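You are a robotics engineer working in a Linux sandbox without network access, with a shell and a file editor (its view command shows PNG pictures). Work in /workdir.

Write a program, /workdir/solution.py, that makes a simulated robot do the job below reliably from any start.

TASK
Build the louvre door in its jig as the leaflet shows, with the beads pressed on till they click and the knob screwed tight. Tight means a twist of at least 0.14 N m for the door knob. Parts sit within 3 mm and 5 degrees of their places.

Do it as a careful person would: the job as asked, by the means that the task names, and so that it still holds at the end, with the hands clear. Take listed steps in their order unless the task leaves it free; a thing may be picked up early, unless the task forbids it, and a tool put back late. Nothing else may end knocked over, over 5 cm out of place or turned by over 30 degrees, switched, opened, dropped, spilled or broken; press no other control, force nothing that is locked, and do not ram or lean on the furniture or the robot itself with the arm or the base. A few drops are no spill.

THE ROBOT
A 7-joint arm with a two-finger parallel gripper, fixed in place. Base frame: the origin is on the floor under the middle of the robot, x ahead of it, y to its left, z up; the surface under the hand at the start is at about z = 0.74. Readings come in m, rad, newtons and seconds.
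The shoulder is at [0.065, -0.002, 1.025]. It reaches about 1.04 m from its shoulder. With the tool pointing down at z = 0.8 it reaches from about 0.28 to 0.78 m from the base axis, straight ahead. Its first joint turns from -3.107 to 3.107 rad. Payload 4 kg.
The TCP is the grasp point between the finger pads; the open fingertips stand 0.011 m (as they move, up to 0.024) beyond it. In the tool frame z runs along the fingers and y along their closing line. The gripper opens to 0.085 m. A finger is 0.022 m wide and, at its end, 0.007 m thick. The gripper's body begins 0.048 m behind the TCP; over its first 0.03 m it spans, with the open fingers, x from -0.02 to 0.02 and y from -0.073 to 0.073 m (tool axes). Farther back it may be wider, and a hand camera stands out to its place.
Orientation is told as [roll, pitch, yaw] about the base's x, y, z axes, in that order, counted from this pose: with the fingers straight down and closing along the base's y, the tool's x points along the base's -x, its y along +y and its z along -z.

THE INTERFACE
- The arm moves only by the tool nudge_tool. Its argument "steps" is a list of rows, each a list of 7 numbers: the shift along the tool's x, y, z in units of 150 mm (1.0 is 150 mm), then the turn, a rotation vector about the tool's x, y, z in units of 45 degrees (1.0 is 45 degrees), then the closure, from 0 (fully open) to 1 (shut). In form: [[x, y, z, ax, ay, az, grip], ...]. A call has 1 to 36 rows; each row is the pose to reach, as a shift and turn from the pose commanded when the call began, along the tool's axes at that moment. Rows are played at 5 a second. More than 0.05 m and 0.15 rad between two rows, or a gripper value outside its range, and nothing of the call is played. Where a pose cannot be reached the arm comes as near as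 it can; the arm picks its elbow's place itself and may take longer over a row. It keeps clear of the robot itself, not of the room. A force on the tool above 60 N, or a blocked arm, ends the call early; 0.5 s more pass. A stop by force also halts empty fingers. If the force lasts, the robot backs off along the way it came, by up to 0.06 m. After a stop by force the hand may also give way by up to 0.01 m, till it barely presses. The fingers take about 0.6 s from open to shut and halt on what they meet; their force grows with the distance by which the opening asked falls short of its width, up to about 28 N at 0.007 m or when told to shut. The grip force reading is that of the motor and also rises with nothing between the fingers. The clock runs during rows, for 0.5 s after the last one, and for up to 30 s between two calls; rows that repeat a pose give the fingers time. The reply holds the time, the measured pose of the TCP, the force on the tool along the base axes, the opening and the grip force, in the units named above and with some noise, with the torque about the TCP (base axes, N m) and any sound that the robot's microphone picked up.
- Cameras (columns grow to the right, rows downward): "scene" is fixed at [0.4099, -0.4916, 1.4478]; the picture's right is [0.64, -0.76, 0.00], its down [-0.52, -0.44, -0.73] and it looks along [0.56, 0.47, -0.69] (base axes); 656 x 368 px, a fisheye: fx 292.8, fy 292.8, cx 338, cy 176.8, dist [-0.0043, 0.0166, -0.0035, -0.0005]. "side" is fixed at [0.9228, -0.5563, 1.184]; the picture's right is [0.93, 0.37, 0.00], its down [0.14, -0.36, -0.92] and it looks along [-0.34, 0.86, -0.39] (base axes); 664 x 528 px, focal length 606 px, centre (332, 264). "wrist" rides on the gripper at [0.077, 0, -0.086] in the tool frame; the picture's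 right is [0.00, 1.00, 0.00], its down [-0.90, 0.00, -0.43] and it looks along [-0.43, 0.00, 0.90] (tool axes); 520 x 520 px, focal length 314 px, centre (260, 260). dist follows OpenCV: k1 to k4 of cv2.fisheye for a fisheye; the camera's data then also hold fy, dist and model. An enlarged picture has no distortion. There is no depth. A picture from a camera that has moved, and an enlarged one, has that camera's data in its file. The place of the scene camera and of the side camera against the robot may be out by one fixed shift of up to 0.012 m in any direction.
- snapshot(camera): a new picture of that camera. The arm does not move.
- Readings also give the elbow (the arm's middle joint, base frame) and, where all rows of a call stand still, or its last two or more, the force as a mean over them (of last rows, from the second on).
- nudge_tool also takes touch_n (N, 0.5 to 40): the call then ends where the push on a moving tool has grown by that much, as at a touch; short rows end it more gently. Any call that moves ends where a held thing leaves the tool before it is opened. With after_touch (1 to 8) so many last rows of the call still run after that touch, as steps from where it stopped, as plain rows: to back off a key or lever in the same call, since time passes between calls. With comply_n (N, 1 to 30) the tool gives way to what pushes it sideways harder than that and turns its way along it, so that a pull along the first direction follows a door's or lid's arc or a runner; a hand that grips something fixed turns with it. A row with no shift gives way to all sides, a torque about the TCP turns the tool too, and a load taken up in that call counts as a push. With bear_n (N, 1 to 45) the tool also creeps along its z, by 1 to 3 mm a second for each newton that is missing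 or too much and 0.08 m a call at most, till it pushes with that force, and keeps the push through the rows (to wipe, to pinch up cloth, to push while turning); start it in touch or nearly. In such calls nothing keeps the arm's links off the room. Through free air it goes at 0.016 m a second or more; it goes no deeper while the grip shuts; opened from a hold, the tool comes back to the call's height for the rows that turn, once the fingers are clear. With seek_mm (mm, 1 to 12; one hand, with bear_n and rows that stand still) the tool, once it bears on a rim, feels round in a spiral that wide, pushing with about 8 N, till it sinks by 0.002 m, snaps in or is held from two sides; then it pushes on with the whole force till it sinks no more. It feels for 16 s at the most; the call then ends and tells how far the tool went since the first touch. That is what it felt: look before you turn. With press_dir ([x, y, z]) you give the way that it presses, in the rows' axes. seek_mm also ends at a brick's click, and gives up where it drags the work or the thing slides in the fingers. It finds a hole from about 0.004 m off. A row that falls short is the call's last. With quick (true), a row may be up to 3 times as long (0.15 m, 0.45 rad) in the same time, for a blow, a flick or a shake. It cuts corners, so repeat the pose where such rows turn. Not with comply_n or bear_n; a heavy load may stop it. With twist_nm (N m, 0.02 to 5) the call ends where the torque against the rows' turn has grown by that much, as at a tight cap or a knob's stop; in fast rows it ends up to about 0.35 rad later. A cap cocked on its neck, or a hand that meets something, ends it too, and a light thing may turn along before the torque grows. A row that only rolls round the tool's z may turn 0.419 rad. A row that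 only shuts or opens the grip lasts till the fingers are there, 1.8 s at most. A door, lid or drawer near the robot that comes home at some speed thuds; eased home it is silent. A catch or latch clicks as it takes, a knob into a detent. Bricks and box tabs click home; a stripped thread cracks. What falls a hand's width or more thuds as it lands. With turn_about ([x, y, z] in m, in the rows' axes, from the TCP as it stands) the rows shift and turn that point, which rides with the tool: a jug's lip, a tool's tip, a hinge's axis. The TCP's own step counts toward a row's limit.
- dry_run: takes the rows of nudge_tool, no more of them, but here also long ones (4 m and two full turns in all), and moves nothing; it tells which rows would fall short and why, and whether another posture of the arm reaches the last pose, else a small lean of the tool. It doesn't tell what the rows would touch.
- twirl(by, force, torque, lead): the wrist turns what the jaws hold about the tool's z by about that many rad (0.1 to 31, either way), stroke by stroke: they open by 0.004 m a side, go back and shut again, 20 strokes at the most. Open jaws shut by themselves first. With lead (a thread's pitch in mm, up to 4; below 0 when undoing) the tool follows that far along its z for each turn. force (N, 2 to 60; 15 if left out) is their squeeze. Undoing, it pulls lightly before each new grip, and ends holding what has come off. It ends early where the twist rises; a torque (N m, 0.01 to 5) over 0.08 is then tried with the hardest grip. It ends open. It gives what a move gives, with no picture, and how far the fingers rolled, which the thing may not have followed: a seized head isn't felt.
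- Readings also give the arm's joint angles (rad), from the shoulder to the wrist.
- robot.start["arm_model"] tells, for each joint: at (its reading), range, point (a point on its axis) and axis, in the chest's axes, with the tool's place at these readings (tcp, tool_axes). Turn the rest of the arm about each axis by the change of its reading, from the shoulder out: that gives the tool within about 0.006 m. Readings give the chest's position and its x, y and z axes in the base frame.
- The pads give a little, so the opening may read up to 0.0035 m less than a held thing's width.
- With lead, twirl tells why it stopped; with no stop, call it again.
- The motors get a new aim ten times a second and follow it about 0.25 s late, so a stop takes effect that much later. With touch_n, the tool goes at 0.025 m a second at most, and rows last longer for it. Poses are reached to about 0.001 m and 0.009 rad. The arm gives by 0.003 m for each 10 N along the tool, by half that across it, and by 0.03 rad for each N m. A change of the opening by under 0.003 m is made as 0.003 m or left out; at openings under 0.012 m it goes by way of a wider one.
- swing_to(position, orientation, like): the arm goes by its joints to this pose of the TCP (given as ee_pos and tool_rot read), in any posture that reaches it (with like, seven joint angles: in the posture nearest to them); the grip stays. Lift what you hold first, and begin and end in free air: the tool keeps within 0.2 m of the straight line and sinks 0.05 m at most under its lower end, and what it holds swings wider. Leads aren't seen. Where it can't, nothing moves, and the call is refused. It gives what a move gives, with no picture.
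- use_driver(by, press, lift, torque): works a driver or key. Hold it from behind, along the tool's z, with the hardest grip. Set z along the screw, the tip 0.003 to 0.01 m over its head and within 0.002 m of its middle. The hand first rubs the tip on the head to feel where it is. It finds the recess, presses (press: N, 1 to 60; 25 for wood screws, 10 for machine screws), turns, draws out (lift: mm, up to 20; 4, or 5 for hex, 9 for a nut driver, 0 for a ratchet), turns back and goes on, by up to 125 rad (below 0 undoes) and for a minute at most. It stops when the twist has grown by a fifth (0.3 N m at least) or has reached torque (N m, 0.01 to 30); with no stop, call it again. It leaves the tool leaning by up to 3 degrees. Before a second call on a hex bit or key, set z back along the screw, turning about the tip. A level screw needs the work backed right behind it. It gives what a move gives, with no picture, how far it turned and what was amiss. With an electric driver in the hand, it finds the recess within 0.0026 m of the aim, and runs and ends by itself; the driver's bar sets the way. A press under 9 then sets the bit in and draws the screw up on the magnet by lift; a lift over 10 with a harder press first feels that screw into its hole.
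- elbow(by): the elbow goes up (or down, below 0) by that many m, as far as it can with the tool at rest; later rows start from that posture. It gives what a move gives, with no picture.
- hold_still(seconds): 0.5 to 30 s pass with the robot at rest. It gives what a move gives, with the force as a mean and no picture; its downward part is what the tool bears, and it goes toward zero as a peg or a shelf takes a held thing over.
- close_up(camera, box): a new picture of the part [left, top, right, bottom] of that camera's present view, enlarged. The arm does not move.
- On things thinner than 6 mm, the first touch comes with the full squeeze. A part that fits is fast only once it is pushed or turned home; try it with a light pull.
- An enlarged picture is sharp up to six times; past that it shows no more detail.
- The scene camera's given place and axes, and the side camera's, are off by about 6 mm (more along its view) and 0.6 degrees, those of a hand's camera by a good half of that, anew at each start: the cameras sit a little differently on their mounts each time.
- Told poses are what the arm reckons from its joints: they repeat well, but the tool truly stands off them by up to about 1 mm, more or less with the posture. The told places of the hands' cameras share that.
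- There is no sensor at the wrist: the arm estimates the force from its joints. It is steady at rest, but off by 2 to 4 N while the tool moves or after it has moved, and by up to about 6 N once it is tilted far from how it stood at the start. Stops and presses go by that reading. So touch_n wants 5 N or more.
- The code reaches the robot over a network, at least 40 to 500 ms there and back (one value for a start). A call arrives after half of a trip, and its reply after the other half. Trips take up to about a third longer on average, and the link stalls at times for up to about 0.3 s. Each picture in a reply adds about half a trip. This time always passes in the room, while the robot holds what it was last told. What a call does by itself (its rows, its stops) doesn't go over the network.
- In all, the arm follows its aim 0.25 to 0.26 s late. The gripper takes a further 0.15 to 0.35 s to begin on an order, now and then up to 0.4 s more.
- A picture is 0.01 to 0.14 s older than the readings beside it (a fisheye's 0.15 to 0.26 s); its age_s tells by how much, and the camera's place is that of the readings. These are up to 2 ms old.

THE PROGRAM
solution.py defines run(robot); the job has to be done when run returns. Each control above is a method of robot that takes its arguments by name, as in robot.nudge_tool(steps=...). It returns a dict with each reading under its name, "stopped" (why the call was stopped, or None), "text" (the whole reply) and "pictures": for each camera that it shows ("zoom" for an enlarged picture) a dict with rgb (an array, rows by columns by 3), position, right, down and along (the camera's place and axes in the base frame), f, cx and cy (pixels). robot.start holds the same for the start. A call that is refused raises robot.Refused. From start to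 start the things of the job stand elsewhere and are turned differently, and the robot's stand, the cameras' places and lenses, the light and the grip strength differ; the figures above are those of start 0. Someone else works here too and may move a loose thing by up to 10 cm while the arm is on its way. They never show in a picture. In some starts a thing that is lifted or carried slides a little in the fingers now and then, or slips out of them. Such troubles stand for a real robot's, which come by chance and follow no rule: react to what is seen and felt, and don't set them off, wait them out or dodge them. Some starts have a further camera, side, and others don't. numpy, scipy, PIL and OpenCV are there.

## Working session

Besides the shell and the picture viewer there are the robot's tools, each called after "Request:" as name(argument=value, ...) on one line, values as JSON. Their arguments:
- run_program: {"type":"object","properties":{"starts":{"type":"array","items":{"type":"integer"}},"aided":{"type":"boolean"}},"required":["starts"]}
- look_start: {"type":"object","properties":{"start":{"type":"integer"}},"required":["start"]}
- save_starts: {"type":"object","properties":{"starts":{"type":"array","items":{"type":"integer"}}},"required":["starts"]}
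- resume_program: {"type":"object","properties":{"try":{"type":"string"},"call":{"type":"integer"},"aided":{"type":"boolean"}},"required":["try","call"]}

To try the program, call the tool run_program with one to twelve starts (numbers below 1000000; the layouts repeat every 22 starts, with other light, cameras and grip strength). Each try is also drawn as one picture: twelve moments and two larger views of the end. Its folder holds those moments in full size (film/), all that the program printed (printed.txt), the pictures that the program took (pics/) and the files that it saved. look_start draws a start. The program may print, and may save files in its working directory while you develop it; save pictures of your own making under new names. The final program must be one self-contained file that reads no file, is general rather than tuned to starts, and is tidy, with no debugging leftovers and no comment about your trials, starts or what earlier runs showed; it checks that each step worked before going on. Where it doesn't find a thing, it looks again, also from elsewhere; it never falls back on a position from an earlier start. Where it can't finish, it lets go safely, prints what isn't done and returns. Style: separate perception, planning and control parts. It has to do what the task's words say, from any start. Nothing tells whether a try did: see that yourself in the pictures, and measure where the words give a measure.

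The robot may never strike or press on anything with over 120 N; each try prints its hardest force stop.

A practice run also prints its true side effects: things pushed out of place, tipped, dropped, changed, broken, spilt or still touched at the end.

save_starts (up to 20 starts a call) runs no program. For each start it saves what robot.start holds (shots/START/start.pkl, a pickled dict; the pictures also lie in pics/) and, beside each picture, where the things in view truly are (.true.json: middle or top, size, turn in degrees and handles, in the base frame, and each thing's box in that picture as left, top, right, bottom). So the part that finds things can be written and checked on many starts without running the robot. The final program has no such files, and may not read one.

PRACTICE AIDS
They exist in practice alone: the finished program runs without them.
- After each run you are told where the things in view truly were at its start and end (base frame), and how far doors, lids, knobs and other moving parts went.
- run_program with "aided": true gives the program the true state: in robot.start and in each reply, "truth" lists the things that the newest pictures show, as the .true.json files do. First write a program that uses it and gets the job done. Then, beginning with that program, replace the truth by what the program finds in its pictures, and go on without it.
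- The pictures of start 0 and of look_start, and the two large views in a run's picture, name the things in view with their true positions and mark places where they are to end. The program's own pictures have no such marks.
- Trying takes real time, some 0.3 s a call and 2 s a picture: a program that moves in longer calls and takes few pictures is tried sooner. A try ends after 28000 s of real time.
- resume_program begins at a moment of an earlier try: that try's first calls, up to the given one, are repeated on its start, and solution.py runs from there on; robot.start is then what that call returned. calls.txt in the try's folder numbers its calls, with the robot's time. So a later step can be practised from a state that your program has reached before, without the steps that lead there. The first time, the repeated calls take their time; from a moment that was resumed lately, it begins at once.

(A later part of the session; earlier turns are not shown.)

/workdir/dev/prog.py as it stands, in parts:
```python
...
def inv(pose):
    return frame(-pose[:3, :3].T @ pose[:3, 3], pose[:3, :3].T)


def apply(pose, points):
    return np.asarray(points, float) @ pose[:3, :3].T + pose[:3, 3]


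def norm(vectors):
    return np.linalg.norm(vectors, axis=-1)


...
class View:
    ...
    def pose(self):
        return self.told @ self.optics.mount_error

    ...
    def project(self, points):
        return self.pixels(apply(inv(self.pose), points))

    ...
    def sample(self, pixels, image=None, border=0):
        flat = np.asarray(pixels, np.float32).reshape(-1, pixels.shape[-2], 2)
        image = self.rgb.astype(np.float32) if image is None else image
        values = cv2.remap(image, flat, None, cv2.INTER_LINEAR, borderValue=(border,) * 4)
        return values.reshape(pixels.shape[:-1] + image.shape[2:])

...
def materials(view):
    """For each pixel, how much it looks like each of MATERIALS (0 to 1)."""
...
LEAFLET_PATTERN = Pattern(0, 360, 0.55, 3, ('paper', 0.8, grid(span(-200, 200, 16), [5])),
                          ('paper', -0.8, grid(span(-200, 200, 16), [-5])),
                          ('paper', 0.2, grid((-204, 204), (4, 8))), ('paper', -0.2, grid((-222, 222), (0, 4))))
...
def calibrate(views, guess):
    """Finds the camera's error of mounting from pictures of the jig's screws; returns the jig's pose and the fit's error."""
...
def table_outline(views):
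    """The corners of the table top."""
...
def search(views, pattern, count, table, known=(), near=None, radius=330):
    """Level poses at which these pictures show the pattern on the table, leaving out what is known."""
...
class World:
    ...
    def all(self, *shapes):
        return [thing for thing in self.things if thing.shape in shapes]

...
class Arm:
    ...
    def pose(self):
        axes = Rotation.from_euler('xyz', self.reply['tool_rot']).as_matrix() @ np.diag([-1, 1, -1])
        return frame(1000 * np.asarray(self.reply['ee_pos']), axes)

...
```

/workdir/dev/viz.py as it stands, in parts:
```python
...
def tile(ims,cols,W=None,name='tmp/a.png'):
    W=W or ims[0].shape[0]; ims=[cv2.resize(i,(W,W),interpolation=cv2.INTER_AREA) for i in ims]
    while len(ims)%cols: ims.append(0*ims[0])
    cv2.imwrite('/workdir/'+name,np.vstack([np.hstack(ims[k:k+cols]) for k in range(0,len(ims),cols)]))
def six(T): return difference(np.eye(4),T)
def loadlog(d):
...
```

```bash
cd /workdir && cat dev/src/24_scene.py dev/src/30_planning.py dev/src/40_control.py dev/tails/log.py dev/tails/cal0.py dev/viz.py dev/truth.py tmp/det2.py
```

```text
# ---- finding the things on the table -------------------------------------------------

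def table_outline(views):
    """The corners of the table top."""
    plan = PlanView(views, TABLE_Z, (-500, -1300), (1400, 1300))
    green = cv2.morphologyEx((plan.layers['table'] > 0.7).astype(np.uint8), cv2.MORPH_OPEN, np.ones((5, 5)))
    count, labels, stats, _ = cv2.connectedComponentsWithStats(cv2.dilate(green, np.ones((9, 9))))
    if count < 2:
        raise Setback('the table is not in view')
    top = plan.places((labels == 1 + stats[1:, cv2.CC_STAT_AREA].argmax()) & (green > 0))
    return cv2.boxPoints(cv2.minAreaRect(top.astype(np.float32))).astype(float)


def search(views, pattern, count, table, known=(), near=None, radius=330):
    """Level poses at which these pictures show the pattern on the table, leaving out what is known."""
    low, high = table.min(0) - 40, table.max(0) + 40
    if near is not None:
        low, high = near[:2] - radius, near[:2] + radius
    plan = PlanView(views, TABLE_Z + pattern.height, low, high)
    within = np.zeros(plan.layers['seen'].shape, np.uint8)
    View.paint(within, plan.cells(table + 0.06 * (table.mean(0) - table)))
    for thing in known:
        plan.erase(thing)
    return [pose for _, pose in plan.find(pattern, count, within > 0)]
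# ======================================================================================
# Planning
# ======================================================================================

SHOULDER = np.array([60.0, 0.0, 1025.0])
UPPER_ARM, FOREARM, HAND = 420.8, 314.3, 309.5
DOWNWARD = turn(x=180)                  # the tool pointing down, its camera towards +x


def polar(pose):
    """A pose as azimuth, radius and height about the shoulder, the tool's lean (two numbers) and its twist."""
    away = pose[:3, 3] - SHOULDER
    axes = turn(z=-heading(away)) @ frame(axes=pose[:3, :3])
    hinge = np.cross((0, 0, -1), axes[:3, 2])
    lean = hinge / max(norm(hinge), 1e-9) * np.degrees(np.arctan2(norm(hinge), -axes[2, 2]))
    return np.array([heading(away), norm(away[:2]), pose[2, 3], *lean[:2], heading((turn(*-lean) @ axes)[:2, 0])])


def from_polar(values):
    azimuth, radius, height, lean_x, lean_y, twist = values
    return (shift(*SHOULDER[:2]) @ turn(z=azimuth) @ shift(radius, 0, height)
            @ turn(lean_x, lean_y) @ turn(z=twist) @ DOWNWARD)


def reachable(pose, slack=6.0):
    """Whether the arm gets there with its elbow up and no joint at its end."""
    wrist = pose[:3, 3] - HAND * pose[:3, 2] - SHOULDER
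    distance = norm(wrist)
    if not 270 < distance < UPPER_ARM + FOREARM - slack or norm(wrist[:2]) < 190:
        return False
    bend = np.arccos((FOREARM ** 2 + distance ** 2 - UPPER_ARM ** 2) / (2 * FOREARM * distance))
    forearm = turn(z=heading(wrist)) @ turn(y=np.degrees(bend - np.arcsin(wrist[2] / distance)))
    return forearm[:3, 0] @ pose[:3, 2] > np.cos(np.radians(108)) and abs(polar(pose)[5]) < 150


def steps_between(start, end, length, angle):
    step = difference(start, end)
    return max(norm(step[:3]) / length, norm(step[3:]) / angle)


def straight(start, end, length, angle=5.0):
    """Poses along the straight way, without its start."""
    count = max(1, int(np.ceil(steps_between(start, end, length, angle))))
    return [start @ offset(difference(start, end) * k / count) for k in range(1, count + 1)]


def sweep(stations, length=42.0, angle=6.5):
    """Poses along the way through these polar stations, starting and ending gently."""
    fine = [a + (b - a) * t for a, b in zip(stations, stations[1:]) for t in np.arange(10) / 10] + [stations[-1]]
    poses = [from_polar(values) for values in fine]
    way = np.cumsum([0] + [steps_between(a, b, length, angle) + 1e-6 for a, b in zip(poses, poses[1:])])
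    count = int(np.ceil(way[-1])) + 2
    pace = np.minimum(np.minimum(np.arange(1, count + 1), np.arange(count, 0, -1)) / 3 + 1 / 6, 1)
    marks = np.cumsum(pace) / pace.sum() * way[-1]
    return [from_polar([np.interp(mark, way, column) for column in np.array(fine).T]) for mark in marks]


class World:
    """What is known to stand on the table."""

    def __init__(self):
        self.things = []
        self.table = None

    def all(self, *shapes):
        return [thing for thing in self.things if thing.shape in shapes]

    def add(self, shape, pose):
        self.things.append(Thing(shape, pose))
        return self.things[-1]

    def clearance(self, points, ignore=()):
        """How far these points keep from the table and the things on it (50 at the most)."""
        least = min(50.0, points[:, 2].min() - TABLE_Z)
        for thing in self.things:
            if thing not in ignore:
                local = apply(inv(thing.pose), points)
                local = local[((local > thing.shape.low - least) & (local < thing.shape.high + least)).all(1)]
                if len(local):
                    least = min(least, thing.shape.distance(local).min())
        return least

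    def route(self, start, twist, goal, body, ignore=()):
        """The lowest clear way for these points of the tool frame; `twist` is the last joint's angle."""
        first, last = polar(start), polar(goal)
        first[5] = twist + wrap(first[5] - twist)
        needed = min([14.0] + [self.clearance(apply(pose, body), ignore) - 1.5 for pose in (start, goal)])
        ways = [[first, last]]
        for rise, radius in itertools.product((0, 25, 60, 120, 200, 300), (1000, 620, 520, 420, 330)):
            top = max(first[2], last[2]) + rise
            ways.append([first] + [np.r_[end[0], min(end[1], radius), top, end[3:]] for end in (first, last)] + [last])
        for stations in ways:
            poses = sweep(stations)
            if all((abs(first[5]) > 145 or reachable(pose, 1)) and self.clearance(apply(pose, body), ignore) >= needed
                   for pose in sweep(stations, 20, 4)):
                return poses
        raise Setback('no clear way')

    def viewpoint(self, target, distance, yaw, gap, lean=0.0, slant=10.0):
        """A clear tool pose from which the camera sees the target, `slant` degrees off the tool's axis."""
        azimuth = heading(target - SHOULDER)
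        for more, farther, aside in itertools.product((0, 8, 16, 24, 32, 42, 52), (0, 50), (0, 180, 90, -90)):
            axes = turn(z=azimuth) @ turn(y=-lean - more) @ turn(z=yaw + aside - azimuth) @ DOWNWARD
            ray = (distance + farther) * np.array([-np.sin(np.radians(slant)), 0, np.cos(np.radians(slant))])
            pose = shift(*target) @ axes @ shift(*-(ray + CAMERA_MOUNT[:3, 3]))
            if reachable(pose, 12) and self.clearance(apply(pose, hand_points(gap))) > 18:
                return pose
        raise Setback('no place to look from')
# ======================================================================================
# Control
# ======================================================================================

class Arm:
    """Moves the tool to poses in the base frame, and keeps track of the pose last commanded."""

    def __init__(self, robot):
        self.robot, self.reply = robot, robot.start
        self.aim = self.pose
        self.closure = 1 - min(self.gap / FULL_GAP, 1)
        self.optics = Optics()

    @property
    def pose(self):
        axes = Rotation.from_euler('xyz', self.reply['tool_rot']).as_matrix() @ np.diag([-1, 1, -1])
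        return frame(1000 * np.asarray(self.reply['ee_pos']), axes)

    @property
    def gap(self):
        return 1000 * self.reply['finger_gap']

    @property
    def force(self):
        return np.asarray(self.reply.get('mean force', self.reply['force']), float)

    @property
    def twist(self):
        return np.degrees(self.reply['joint angles'][6])

    def rows(self, poses):
        return [[*map(float, difference(self.aim, pose) / (150, 150, 150, 45, 45, 45)), float(self.closure)]
                for pose in poses]

    def play(self, poses, rest=1, **options):
        """Goes through the poses; False where the robot has stopped before the last of them."""
        poses = list(poses) + [poses[-1]] * rest
        while poses:
            count = 1
            while count < min(36, len(poses)) and norm(difference(self.aim, poses[count])[3:]) < 130:
                count += 1
            self.reply = self.robot.nudge_tool(steps=self.rows(poses[:count]), **options)
            if self.reply['stopped'] or 'out of reach' in self.reply['text']:
                self.aim = self.pose
                return False
            self.aim, poses = poses[count - 1], poses[count:]
        return True

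    def line(self, goal, step=20.0, rest=1, **options):
        return self.play(straight(self.aim, goal, step), rest, **options)

    def touch(self, goal, force=6.0, step=3.0):
        """Goes slowly towards the goal; True where it has met something on the way."""
        return not self.play(straight(self.aim, goal, step, 1.5), touch_n=force)

    def set_gap(self, gap):
        self.closure = float(np.clip(1 - gap / FULL_GAP, 0, 1))
        self.play([self.aim], rest=2)

    def look(self):
        return View(self.robot.snapshot(camera='wrist')['pictures']['wrist'], self.gap, self.optics)

    def close_up(self, view, points, margin=12.0):
        """An enlarged picture of these points; `view` is a whole picture from the present pose."""
        points = np.atleast_2d(points)
        pixels, size = view.project(points), view.rgb.shape[0]
        half = np.clip(np.ptp(pixels, axis=0).max() / 2 + margin * view.scale(points).max(), size / 12, size / 2)
        middle = np.clip((pixels.min(0) + pixels.max(0)) / 2, half, size - half)
        corner, side = np.floor(middle - half).astype(int), int(2 * half)
        reply = self.robot.close_up(camera='wrist', box=[int(v) for v in (*corner, *(corner + side))])
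        return View(reply['pictures']['zoom'], self.gap, self.optics)
import pickle, time
np.set_printoptions(precision=2, suppress=True, linewidth=170)
LOG = []
_init = View.__init__
def _view_init(self, picture, gap, optics):
    _init(self, picture, gap, optics)
    self.index = len(LOG)
    LOG.append(dict({k: v for k, v in picture.items() if k != 'rgb'}, gap=gap / 1000, png=cv2.imencode('.png', self.rgb)[1]))
View.__init__ = _view_init
def six(T): return difference(np.eye(4), T)
def dump(extra=None): pickle.dump((LOG, extra), open('log.pkl', 'wb'))
def run(robot):
    a=Arm(robot); w=World(); V=[]
    def go(T):
        if not a.play(w.route(a.aim,a.twist,T,hand_points(a.gap)),rest=2): print('short',a.reply['text'].splitlines()[-1])
    az0=polar(a.aim)[0]
    for ring,(r,z,t) in enumerate(((410,1150,-10),(600,1130,-33))):
        for az in (-60,-30,0,30,60,90)[::1-2*ring]:
            go(from_polar([az,r,z,0,t,0])); V.append(a.look())
    a.optics.table_colour=table_colour(V); w.table=table_outline(V)
    J=search(V,JIG_PATTERN,1,w.table)[0]@shift(z=BOARD)
    if J[:3,1]@(J[:3,3]-SHOULDER)<0: J=J@turn(z=180)
    w.add(JIG,J); w.add(LEAFLET,search(V,LEAFLET_PATTERN,1,w.table)[0]); print(six(J),six(w.things[1].pose))
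    yaw=heading(J[:3,1]); groups=[]
    S=np.array([s[0] for s in JIG.spots])
    for tgt,D,dy,lean,sl in (((0,0,10),400,0,0,8),((0,0,10),330,90,0,20),((0,0,10),330,-90,0,20),((0,0,10),330,0,25,10),((158,-100,10),150,0,0,10),((-158,-100,10),150,0,0,10),((-158,100,10),160,90,0,10),((158,100,10),160,-90,0,10),((158,100,10),170,0,25,25),((-158,-100,10),170,-120,0,25)):
        go(w.viewpoint(apply(J,tgt),D,yaw+dy,a.gap,lean,sl)); v=a.look(); g=[v.index]
        for sx,sy in grid((-1,1),(-1,1)):
            P=apply(J,S[(S[:,0]*sx>0)&(S[:,1]*sy>0)])
            if (v.sample(v.project(P)[None],v.hidden,1)==0).any(): g.append(a.close_up(v,P,20).index)
        groups.append(g)
    Z=[]
    for x,y in ((0,0),(-100,50),(100,-50)):
        go(J@shift(x,y,60)@turn(z=90)@DOWNWARD); a.set_gap(0); a.line(J@shift(x,y,35)@turn(z=90)@DOWNWARD); a.touch(J@shift(x,y,15)@turn(z=90)@DOWNWARD); v=a.look()
        print('touch',a.pose[:3,3],v.hand[:3,3]); a.line(a.aim@shift(z=-40))
    dump(dict(J=J,groups=groups))
import sys,pickle,time; sys.path.insert(0,'/workdir/dev')
from prog import *
np.set_printoptions(precision=2,suppress=True,linewidth=200)
def draw(fit,k=2,idx=None):
    out=[]
    for e in fit.edges:
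        im=cv2.resize(e.view.rgb[...,::-1],None,fx=k,fy=k,interpolation=cv2.INTER_CUBIC)
        im[cv2.resize(e.covered,None,fx=k,fy=k,interpolation=cv2.INTER_NEAREST)>0,0]=90
        px=e.view.project(apply(fit.pose,e.points)); ag=e.agreement(fit.pose)
        for p,a in zip(px,ag): cv2.circle(im,tuple((((p+.5)*k-.5)*16).astype(int)),14,(255,255,0) if a>.5 else (0,0,255),-1,cv2.LINE_AA,4)
        out.append(im)
    return out
def tile(ims,cols,W=None,name='tmp/a.png'):
    W=W or ims[0].shape[0]; ims=[cv2.resize(i,(W,W),interpolation=cv2.INTER_AREA) for i in ims]
    while len(ims)%cols: ims.append(0*ims[0])
    cv2.imwrite('/workdir/'+name,np.vstack([np.hstack(ims[k:k+cols]) for k in range(0,len(ims),cols)]))
def six(T): return difference(np.eye(4),T)
def loadlog(d):
    L,extra=pickle.load(open(f'/workdir/runs/{d}/log.pkl','rb')); o=Optics()
    class Lazy:
        def __len__(s): return len(L)
        def __getitem__(s,k):
            if isinstance(k,slice): return [s[i] for i in range(len(L))[k]]
            p=L[k]; return View(dict(p,rgb=cv2.imdecode(p['png'],1)),p['gap']*1000,o)
    V=Lazy(); V.optics=o; V.raw=L
    if isinstance(extra,dict) and 'colour' in extra: o.table_colour=extra['colour']; o.mount_error=extra['mount']
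    else: o.table_colour=table_colour(V[:12])
    return V,extra
import json,glob,numpy as np,pickle
def things(s):
    T={}
    for f in sorted(glob.glob(f'/workdir/shots/{s}/pics/*.true.json')):
        for t in json.load(open(f))['things']:
            p=t['centre']; T[(t['name'],round(p[0],3),round(p[1],3))]=t
    return list(T.values())
def start(s): return pickle.load(open(f'/workdir/shots/{s}/start.pkl','rb'))
if __name__=='__main__':
  for s in range(22):
    st=start(s); T=things(s)
    sl=[t['centre'] for t in T if 'slat' in t['name']]; pg=[t['centre'] for t in T if 'peg' in t['name']]
    print(s,np.round(st['ee_pos'],2),list(st['pictures'])[2:],np.round(st['chest position'],2),'slats',np.round(np.mean(sl,0)[:2],2) if sl else '',[t['yaw'] for t in T if 'slat' in t['name']][:1],'pegs',np.round(np.mean(pg,0)[:2],2) if pg else '','|',' '.join(f"{t['name'].split()[-1] if 'stile' not in t['name'] else t['name'][:1]+'st'}({t['centre'][0]:.2f},{t['centre'][1]:.2f},{t['yaw']:.0f})" for t in T if 'slat' not in t['name'] and 'peg' not in t['name']))
import sys; sys.path.insert(0,'dev')
from viz import *
out=[]
for d in sys.argv[1:]:
    V,X=loadlog(d); o=V.optics; G=X['groups']; print(d)
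    wide=[V[g[0]] for g in G]; J,err=calibrate(wide,X['J']); print(six(J),six(o.mount_error),err)
    # dims
    vs=[V[i] for g in G for i in g[1:]]
    for name,shape in (('board',Shape('b',[box(195,136.5,(-12,0))])),('plate',Shape('p',[box(118,65.5,(0,3))]))):
        A={}
        for v in vs:
            T=Fit([v],JIG,J,(1,1,.1,.01,.01,.1),reach=2).pose; e=Edges(v,shape,T,v.hidden).measure(2)
            for p,m,s in zip(e.points,e.misses(T),e.strength):
                if s>.3: A.setdefault((int(abs(p[0])==shape.high[0]),round(p[2])),[]).append(-m)
        print(name,{k:np.percentile(v,[25,50,75]).round(2).tolist() for k,v in A.items() if len(v)>50})
    S=V[:12]; tb=table_outline(S); known=[Thing(JIG,J)]
    plan=PlanView(S,765,tb.min(0)-40,tb.max(0)+40); L=plan.layers; im=(np.dstack([L['walnut']+.4*L['paper'],L['table']*.5+L['brass'],L['wood']]).clip(0,1)*255).astype(np.uint8)
    for n,c,sh in (('LEAFLET',1,LEAFLET),('RACK',1,RACK),('STILE',2,PLAIN_STILE),('RAIL',2,RAIL),('BEAD',2,BEAD),('BLOCK',1,BLOCK),('KNOB',1,KNOB)):
        pat=globals()[n+'_PATTERN']; plan=PlanView(S,TABLE_Z+pat.height,tb.min(0)-40,tb.max(0)+40); w=np.zeros(plan.layers['seen'].shape,np.uint8); View.paint(w,plan.cells(tb+0.06*(tb.mean(0)-tb)))
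        for t in known: plan.erase(t)
        F=plan.find(pat,c+1,w>0); print(' ',n,[(round(float(s),2),six(p)[[0,1,5]].round(1).tolist()) for s,p in F])
        for s,p in F[:c]:
            known.append(Thing(sh,p)); cv2.polylines(im,[cv2.convexHull(plan.cells(apply(p,box(*zip(sh.low,sh.high)))).round().astype(np.int32))],True,(255,255,255),1)
    out.append(cv2.copyMakeBorder(im[::-1],0,max(0,760-im.shape[0]),0,max(0,760-im.shape[1]),0)[:760,:760])
tile(out,2)
```

```bash
cd /workdir && python3 dev/truth.py; cat runs/009_start18/printed.txt | head -50; sed -n 1,30p runs/009_start18/calls.txt; tail -5 runs/009_start18/calls.txt; ls runs/009_start18; cat shots/0/pics/*scene.true.json | head -60
```

```text
0 [0.22 0.38 1.03] ['side'] [-0.    0.    1.02] slats [0.69 0.01] [-45.0] pegs [0.31 0.68] | kst(0.35,0.50,46) pst(0.31,0.56,42) rail(0.98,0.16,101) rail(0.16,0.70,-37)
1 [ 0.52 -0.17  1.01] ['side'] [-0.    0.    1.02] slats [ 0.39 -0.48] [-90.0] pegs [0.6  0.26] | kst(0.49,0.10,-4) pst(0.51,0.18,-2) rail(0.66,-0.52,-173) rail(0.52,0.35,-84)
2 [0.35 0.3  1.04] ['side'] [-0.    0.    1.02] slats [ 0.65 -0.03] [-45.0] pegs [0.28 0.65] | kst(0.31,0.46,45) pst(0.25,0.50,45) rail(0.95,0.20,-106) rail(0.14,0.60,28)
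3 [0.46 0.09 1.09] ['side'] [-0.    0.    1.02] slats [ 0.39 -0.48] [-90.0] pegs [0.6  0.26] | kst(0.53,0.10,-4) pst(0.53,0.18,-1) rail(0.74,-0.48,172) rail(0.43,0.34,47)
4 [ 0.54 -0.04  1.  ] ['side'] [-0.    0.    1.02] slats [ 0.39 -0.43] [-90.0] pegs [0.6  0.31] | kst(0.75,0.15,-1) pst(0.65,0.23,-178) rail(0.69,-0.46,38) rail(0.40,0.35,-127)
5 [ 0.19 -0.43  1.05] ['side'] [-0.    0.    1.02] slats [ 0.39 -0.53] [-90.0] pegs [0.6  0.21] | kst(0.47,0.05,3) pst(0.47,0.12,0) rail(0.71,-0.54,122) rail(0.38,0.28,16)
6 [ 0.5  -0.02  1.04] ['side'] [ 0.   -0.    1.02] slats [ 0.65 -0.03] [-45.0] pegs [0.28 0.65] | kst(0.30,0.45,47) pst(0.25,0.50,45) rail(0.93,0.10,-151) rail(0.11,0.54,156)
7 [0.34 0.33 1.04] ['side'] [-0.    0.    1.02] slats [ 0.69 -0.06] [-45.0] pegs [0.31 0.61] | kst(0.37,0.44,-139) pst(0.29,0.47,45) rail(0.94,0.13,56) rail(0.16,0.57,-124)
8 [0.43 0.15 1.07] ['side'] [0.   0.   1.02] slats [0.69 0.01] [-45.0] pegs [0.31 0.68] | kst(0.34,0.50,45) pst(0.28,0.54,44) rail(0.94,0.26,114) rail(0.19,0.71,-64)
9 [0.18 0.41 1.02] ['side'] [0.   0.   1.02] slats [0.69 0.01] [-45.0] pegs [0.31 0.68] | kst(0.34,0.47,-136) pst(0.28,0.52,44) rail(0.87,0.15,44) rail(0.16,0.63,-119)
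10 [0.32 0.33 1.03] ['side'] [0.   0.   1.02] slats [0.58 0.04] [-45.0] pegs [0.21 0.72] | kst(0.22,0.51,40) pst(0.18,0.57,45) rail(0.82,0.23,51) rail(0.06,0.66,-95)
11 [0.24 0.41 1.02] ['side'] [-0.   -0.    1.02] slats [ 0.69 -0.06] [-45.0] pegs [0.31 0.61] | kst(0.33,0.39,50) pst(0.31,0.49,40) rail(0.96,0.03,-135) rail(0.14,0.50,-62)
12 [0.48 0.15 1.07] ['side'] [ 0.   -0.    1.02] slats [0.69 0.01] [-45.0] pegs [0.31 0.68] | kst(0.39,0.53,46) pst(0.31,0.53,46) rail(1.02,0.28,73) rail(0.16,0.61,54)
13 [0.32 0.35 1.01] ['side'] [ 0.   -0.    1.02] slats [ 0.65 -0.03] [-45.0] pegs [0.28 0.65] | kst(0.28,0.44,44) pst(0.25,0.51,45) rail(0.88,0.10,33) rail(0.10,0.61,112)
14 [ 0.32 -0.33  0.99] ['side'] [-0.   -0.    1.02] slats [ 0.39 -0.38] [-90.0] pegs [0.6  0.36] | kst(0.48,0.21,-1) pst(0.48,0.28,-2) rail(0.79,-0.31,-10) rail(0.77,0.45,-79)
15 [ 0.54 -0.08  1.01] ['side'] [-0.   -0.    1.02] slats [ 0.39 -0.48] [-90.0] pegs [0.6  0.26] | kst(0.47,0.09,-2) pst(0.60,0.17,-4) rail(0.74,-0.52,-141) rail(0.40,0.33,173)
16 [0.52 0.04 1.  ] ['side'] [-0.    0.    1.02] slats [ 0.69 -0.06] [-45.0] pegs [0.31 0.61] | kst(0.34,0.39,45) pst(0.30,0.47,46) rail(0.99,0.20,145) rail(0.10,0.52,82)
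17 [ 0.53 -0.11  1.01] ['side'] [-0.    0.    1.02] slats [0.69 0.01] [-45.0] pegs [0.31 0.68] | kst(0.35,0.50,42) pst(0.33,0.60,46) rail(0.92,0.23,32) rail(0.13,0.61,-104)
18 [0.48 0.02 1.01] ['side'] [-0.   -0.    1.02] slats [0.69 0.01] [-45.0] pegs [0.31 0.68] | kst(0.33,0.48,44) pst(0.28,0.52,45) rail(0.97,0.17,39) rail(0.19,0.57,-64)
19 [ 0.31 -0.37  1.03] ['side'] [-0.   -0.    1.02] slats [ 0.39 -0.48] [-90.0] pegs [0.6  0.26] | kst(0.52,0.36,16) pst(0.58,0.15,10) rail(0.68,-0.49,154) rail(0.43,0.25,-90)
20 [ 0.46 -0.29  1.06] ['side'] [ 0.   -0.    1.02] slats [ 0.39 -0.53] [-90.0] pegs [0.6  0.21] | kst(0.49,0.05,3) pst(0.48,0.13,0) rail(0.71,-0.52,-49) rail(0.50,0.30,99)
21 [0.46 0.14 1.08] ['side'] [-0.   -0.    1.02] slats [ 0.39 -0.48] [-90.0] pegs [0.6  0.26] | kst(0.49,0.09,0) pst(0.52,0.17,-4) rail(0.64,-0.48,178) rail(0.43,0.32,104)
[524.75 309.67 752.     0.     0.   -45.34] [681.75 468.67 740.     0.     0.   -44.26]
touch [524.4 310.2 779.6] [524.6  310.17 779.3 ]
touch [490.7 415.5 779.6] [490.98 415.15 779.5 ]
touch [559.5 203.9 779.4] [559.58 203.08 779.45]
1 4.9 s nudge_tool
2 9.8 s nudge_tool
3 10.2 s snapshot
4 13.2 s nudge_tool
5 13.6 s snapshot
6 16.6 s nudge_tool
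7 17.0 s snapshot
8 20.1 s nudge_tool
9 20.5 s snapshot
10 23.5 s nudge_tool
11 23.9 s snapshot
12 26.9 s nudge_tool
13 27.2 s snapshot
14 30.1 s nudge_tool
15 30.4 s snapshot
16 33.9 s nudge_tool
17 34.2 s snapshot
18 37.7 s nudge_tool
19 38.0 s snapshot
20 41.5 s nudge_tool
21 41.8 s snapshot
22 45.3 s nudge_tool
23 45.7 s snapshot
24 49.1 s nudge_tool
25 49.5 s snapshot
26 60.7 s nudge_tool
27 61.1 s snapshot
28 61.6 s close_up
29 62.2 s close_up
30 62.7 s close_up
83 151.5 s nudge_tool
84 152.9 s nudge_tool
85 154.8 s nudge_tool
86 155.2 s snapshot
87 156.9 s nudge_tool
calls.txt
film
film.png
log.pkl
pics
printed.txt
solution.py
{"time_s": 0.0, "things": [{"name": "knob stile", "centre": [0.353, 0.497, 0.761], "size": [0.336, 0.044, 0.042], "yaw": 46.0, "tilt": 0, "foot_top_z": [0.74, 0.782], "box": [103, 170, 150, 244]}, {"name": "plain stile", "centre": [0.311, 0.555, 0.755], "size": [0.336, 0.044, 0.03], "yaw": 42.0, "tilt": 0, "foot_top_z": [0.74, 0.77], "box": [90, 169, 139, 242]}, {"name": "door rail", "centre": [0.985, 0.164, 0.755], "size": [0.042, 0.22, 0.03], "yaw": 101.0, "tilt": 0, "foot_top_z": [0.74, 0.77], "box": [280, 131, 322, 170]}, {"name": "door rail", "centre": [0.16, 0.702, 0.755], "size": [0.042, 0.22, 0.03], "yaw": -37.0, "tilt": 0, "foot_top_z": [0.74, 0.77], "box": [64, 180, 93, 224]}, {"name": "walnut peg", "centre": [0.289, 0.682, 0.767], "size": [0.008, 0.008, 0.042], "yaw": -135.0, "tilt": 0, "foot_top_z": [0.746, 0.788]}, {"name": "walnut peg", "centre": [0.315, 0.657, 0.767], "size": [0.008, 0.008, 0.042], "yaw": -135.0, "tilt": 0, "foot_top_z": [0.746, 0.788]}, {"name": "walnut peg", "centre": [0.315, 0.708, 0.767], "size": [0.008, 0.008, 0.042], "yaw": -135.0, "tilt": 0, "foot_top_z": [0.746, 0.788]}, {"name": "walnut peg", "centre":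 [0.34, 0.682, 0.767], "size": [0.008, 0.008, 0.042], "yaw": -135.0, "tilt": 0, "foot_top_z": [0.746, 0.788]}, {"name": "louvre slat", "centre": [0.623, 0.07, 0.77], "size": [0.006, 0.147, 0.03], "yaw": -45.0, "tilt": 0, "foot_top_z": [0.755, 0.785], "box": [233, 197, 246, 241]}, {"name": "louvre slat", "centre": [0.641, 0.052, 0.77], "size": [0.006, 0.147, 0.03], "yaw": -45.0, "tilt": 0, "foot_top_z": [0.755, 0.785], "box": [242, 197, 254, 241]}, {"name": "louvre slat", "centre": [0.66, 0.033, 0.77], "size": [0.006, 0.147, 0.03], "yaw": -45.0, "tilt": 0, "foot_top_z": [0.755, 0.785], "box": [251, 196, 261, 241]}, {"name": "louvre slat", "centre": [0.678, 0.015, 0.77], "size": [0.006, 0.147, 0.03], "yaw": -45.0, "tilt": 0, "foot_top_z": [0.755, 0.785], "box": [260, 196, 270, 240]}, {"name": "louvre slat", "centre": [0.697, -0.003, 0.77], "size": [0.006, 0.147, 0.03], "yaw": -45.0, "tilt": 0, "foot_top_z": [0.755, 0.785], "box": [270, 195, 277, 240]}, {"name": "louvre slat", "centre": [0.715, -0.022, 0.77], "size": [0.006, 0.147, 0.03], "yaw": -45.0, "tilt": 0, "foot_top_z": [0.755, 0.785], "box": [279, 195, 286, 239]}, {"name": "louvre slat", "centre": [0.733, -0.04, 0.77], "size": [0.006, 0.147, 0.03], "yaw": -45.0, "tilt": 0, "foot_top_z": [0.755, 0.785], "box": [288, 195, 293, 239]}, {"name": "louvre slat", "centre": [0.752, -0.059, 0.77], "size": [0.006, 0.147, 0.03], "yaw": -45.0, "tilt": 0, "foot_top_z": [0.755, 0.785], "box": [298, 194, 301, 238]}]}
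```

View /workdir/start0/pics/000_scene.png

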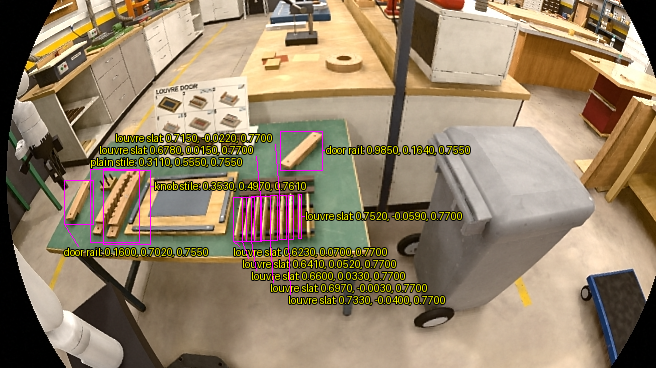

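```bash
cd /workdir && ls runs/004_start0 runs/004_start0/pics | head -60; ls runs/005_start1 runs/006_start1 | head -120; cat tmp/pm.py
```

```text
runs/004_start0:
bead.pkl
bead0.pkl
calls.txt
film
film.png
jig.pkl
jig0.pkl
jig1.pkl
jig2.pkl
jig3.pkl
leaf.pkl
leaf0.pkl
leaf1.pkl
leaf2.pkl
leaf3.pkl
leaf4.pkl
leaf5.pkl
peg.pkl
peg0.pkl
pics
printed.txt
rail.pkl
slat.pkl
slata.pkl
slata0.pkl
slatb.pkl
slatb0.pkl
solution.py
st.pkl
st0.pkl
st1.pkl
sta.pkl
sta0.pkl
sta1.pkl
sta2.pkl
stb.pkl
stb0.pkl
stb1.pkl
stb2.pkl
stc.pkl

runs/004_start0/pics:
000_scene.json
000_scene.png
000_side.json
000_side.png
000_wrist.json
000_wrist.png
005_wrist.json
005_wrist.png
006_zoom.json
006_zoom.png
007_zoom.json
007_zoom.png
008_zoom.json
008_zoom.png
009_zoom.json
009_zoom.png
011_wrist.json
runs/005_start1:
bead1.pkl
bead2.pkl
calls.txt
film
film.png
j0.pkl
j0_0.pkl
j0_1.pkl
j0_2.pkl
j0_3.pkl
j1.pkl
j1_0.pkl
j1_1.pkl
j1_2.pkl
j1_3.pkl
j2.pkl
j2_0.pkl
j2_1.pkl
j2_2.pkl
j2_3.pkl
j3.pkl
j3_0.pkl
j3_1.pkl
j3_2.pkl
j3_3.pkl
j4.pkl
j4_0.pkl
j4_1.pkl
j4_2.pkl
j4_3.pkl
j5.pkl
j5_0.pkl
j5_1.pkl
j5_2.pkl
j5_3.pkl
j6.pkl
j6_0.pkl
j6_1.pkl
j6_2.pkl
j6_3.pkl
j7.pkl
j7_0.pkl
j7_1.pkl
j7_2.pkl
j7_3.pkl
peg.pkl
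peg0.pkl
peg2.pkl
peg20.pkl
pics
printed.txt
rail.pkl
rail2.pkl
s10.pkl
s10_0.pkl
s10_1.pkl
s10_2.pkl
s11.pkl
s11_0.pkl
s11_1.pkl
s11_2.pkl
s12.pkl
s12_0.pkl
s12_1.pkl
s12_2.pkl
s8.pkl
s8_0.pkl
s8_1.pkl
s8_2.pkl
s9.pkl
s9_0.pkl
s9_1.pkl
s9_2.pkl
slat.pkl
slat1.pkl
slat2.pkl
slat20.pkl
solution.py

runs/006_start1:
b0.pkl
b1.pkl
b10.pkl
b11.pkl
b12.pkl
b2.pkl
b3.pkl
b4.pkl
b5.pkl
b6.pkl
b7.pkl
b8.pkl
b9.pkl
calls.txt
film
film.png
g0.pkl
g12.pkl
g18.pkl
g30.pkl
g44.pkl
g6.pkl
g60.pkl
g85.pkl
gs.pkl
gw0.pkl
gw12.pkl
gw18.pkl
gw30.pkl
gw44.pkl
gw6.pkl
gw60.pkl
gw85.pkl
k0.pkl
k1.pkl
k2.pkl
k3.pkl
k4.pkl
k5.pkl
import sys,pickle,cv2,numpy as np
out,cols,W,d=sys.argv[1],int(sys.argv[2]),int(sys.argv[3]),sys.argv[4]
ims=[]
for n in sys.argv[5:]:
    flip=n.endswith('~'); n=n.rstrip('~')
    i=pickle.load(open(f'{d}/{n}.pkl','rb'))['rgb'][:,:,::-1]
    if flip: i=i[::-1,::-1]
    h,w=i.shape[:2]; i=i[:,(w-h)//2:(w-h)//2+h] if w>h else i; i=cv2.resize(np.ascontiguousarray(i),(W,W),interpolation=cv2.INTER_CUBIC)
    cv2.putText(i,n,(3,14),0,0.5,(0,255,255),1); ims.append(i)
while len(ims)%cols: ims.append(0*ims[0])
cv2.imwrite(out,np.vstack([np.hstack(ims[k:k+cols]) for k in range(0,len(ims),cols)]))
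```

```bash
cd /workdir && python3 - <<'E'
import sys; sys.path.insert(0,'dev')
from viz import *
out=[]
for d in ('009_start18','009_start4'):
    V,X=loadlog(d); S=V[:12]; tb=table_outline(S); lo=tb.min(0)-30; hi=tb.max(0)+30
    x,y=np.meshgrid(np.arange(lo[0],hi[0],1.2),np.arange(lo[1],hi[1],1.2)); P=np.dstack([x,y,np.full_like(x,760)])
    tot=np.zeros(x.shape+(3,)); W=np.zeros(x.shape)
    for v in S:
        px=v.project(P); e=v.pose[:3,3]; st=(e[2]-760)/norm(P-e); w=(v.sample(px,v.hidden,1)==0)*(st>.5)*st**60
        tot+=w[...,None]*v.sample(px); W+=w
    im=(tot/np.maximum(W,1e-30)[...,None]).astype(np.uint8)[::-1,:,::-1]
    out.append(cv2.copyMakeBorder(im,0,max(0,1050-im.shape[0]),0,max(0,1050-im.shape[1]),0)[:1050,:1050])
tile(out,2,950)
E
```

```text
(no output)
```

View /workdir/tmp/a.png

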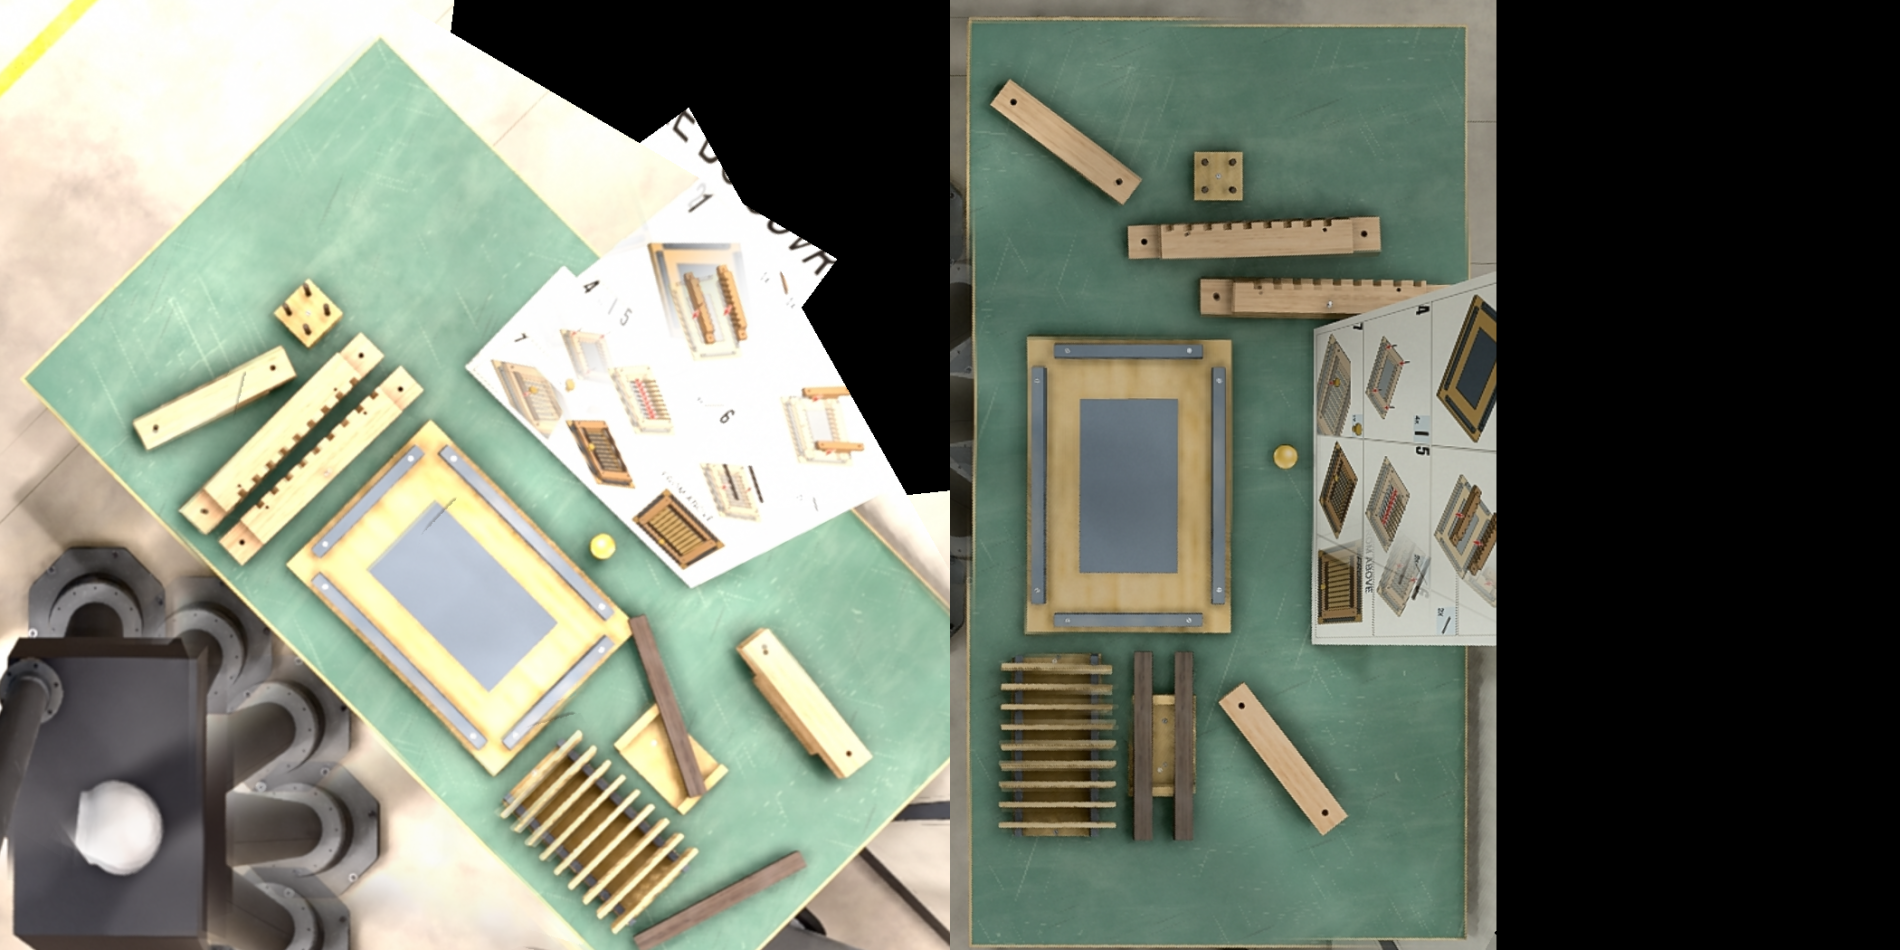

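```bash
cd /workdir && cat > tmp/leaf.py <<'E'
import sys; sys.path.insert(0,'dev')
from viz import *
out=[]
for d in ('009_start4','009_start15','009_start7'):
    V,X=loadlog(d); G=X['groups']; J,err=calibrate([V[g[0]] for g in G],X['J']); S=V[:12]; tb=table_outline(S)
    L=search(S,LEAFLET_PATTERN,1,tb)[0]; print(d,six(inv(J)@L))
    vs=[v for v in S if (abs(v.project(apply(L,(0,50,100)))-260)<330).all()]
    M=[materials(v)[...,5] for v in vs]
    # scan lean by photo-consistency
    best=[]
    for lean in range(10,50,2):
        u,w=np.meshgrid(np.arange(-200,200,3.),np.arange(10,200,3.)); P=apply(L,np.dstack([u,w*np.sin(np.radians(lean)),w*np.cos(np.radians(lean))]))
        I=[];W=[]
        for v in vs:
            px=v.project(P); W.append(v.sample(px,v.hidden,1)==0); I.append(v.sample(px).mean(2))
        I=np.array(I);W=np.array(W); m=(I*W).sum(0)/np.maximum(W.sum(0),1); best.append((round(float((abs(I-m)*W)[:,W.sum(0)>1].sum()/W[:,W.sum(0)>1].sum()),1),lean))
    print(sorted(best)[:4]); lean=min(best)[1]
    u,w=np.meshgrid(np.arange(-300,300,1.),np.arange(450,-150,-1.)); P=apply(L,np.dstack([u,w*np.sin(np.radians(lean)),w*np.cos(np.radians(lean))]))
    I=[];W=[]
    for v in vs:
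        px=v.project(P); W.append(v.sample(px,v.hidden,1)==0); I.append(v.sample(px))
    I=np.array(I);W=np.array(W)[...,None]; out.append(((I*W).sum(0)/np.maximum(W.sum(0),1)).astype(np.uint8)[...,::-1])
tile(out,3,600)
E
python3 tmp/leaf.py
```

```text
009_start4 [  3.26 247.32 -11.66  -0.01  -0.01   0.18]
[(6.8, 28), (8.2, 30), (8.9, 26), (10.5, 32)]
009_start15 [ 21.69 215.22 -11.99  -0.01  -0.    -0.28]
[(5.7, 28), (6.6, 30), (7.3, 26), (8.8, 32)]
009_start7 [ -0.48 247.54 -12.22  -0.     0.01   0.25]
[(4.4, 28), (5.1, 30), (5.6, 26), (7.0, 32)]
```

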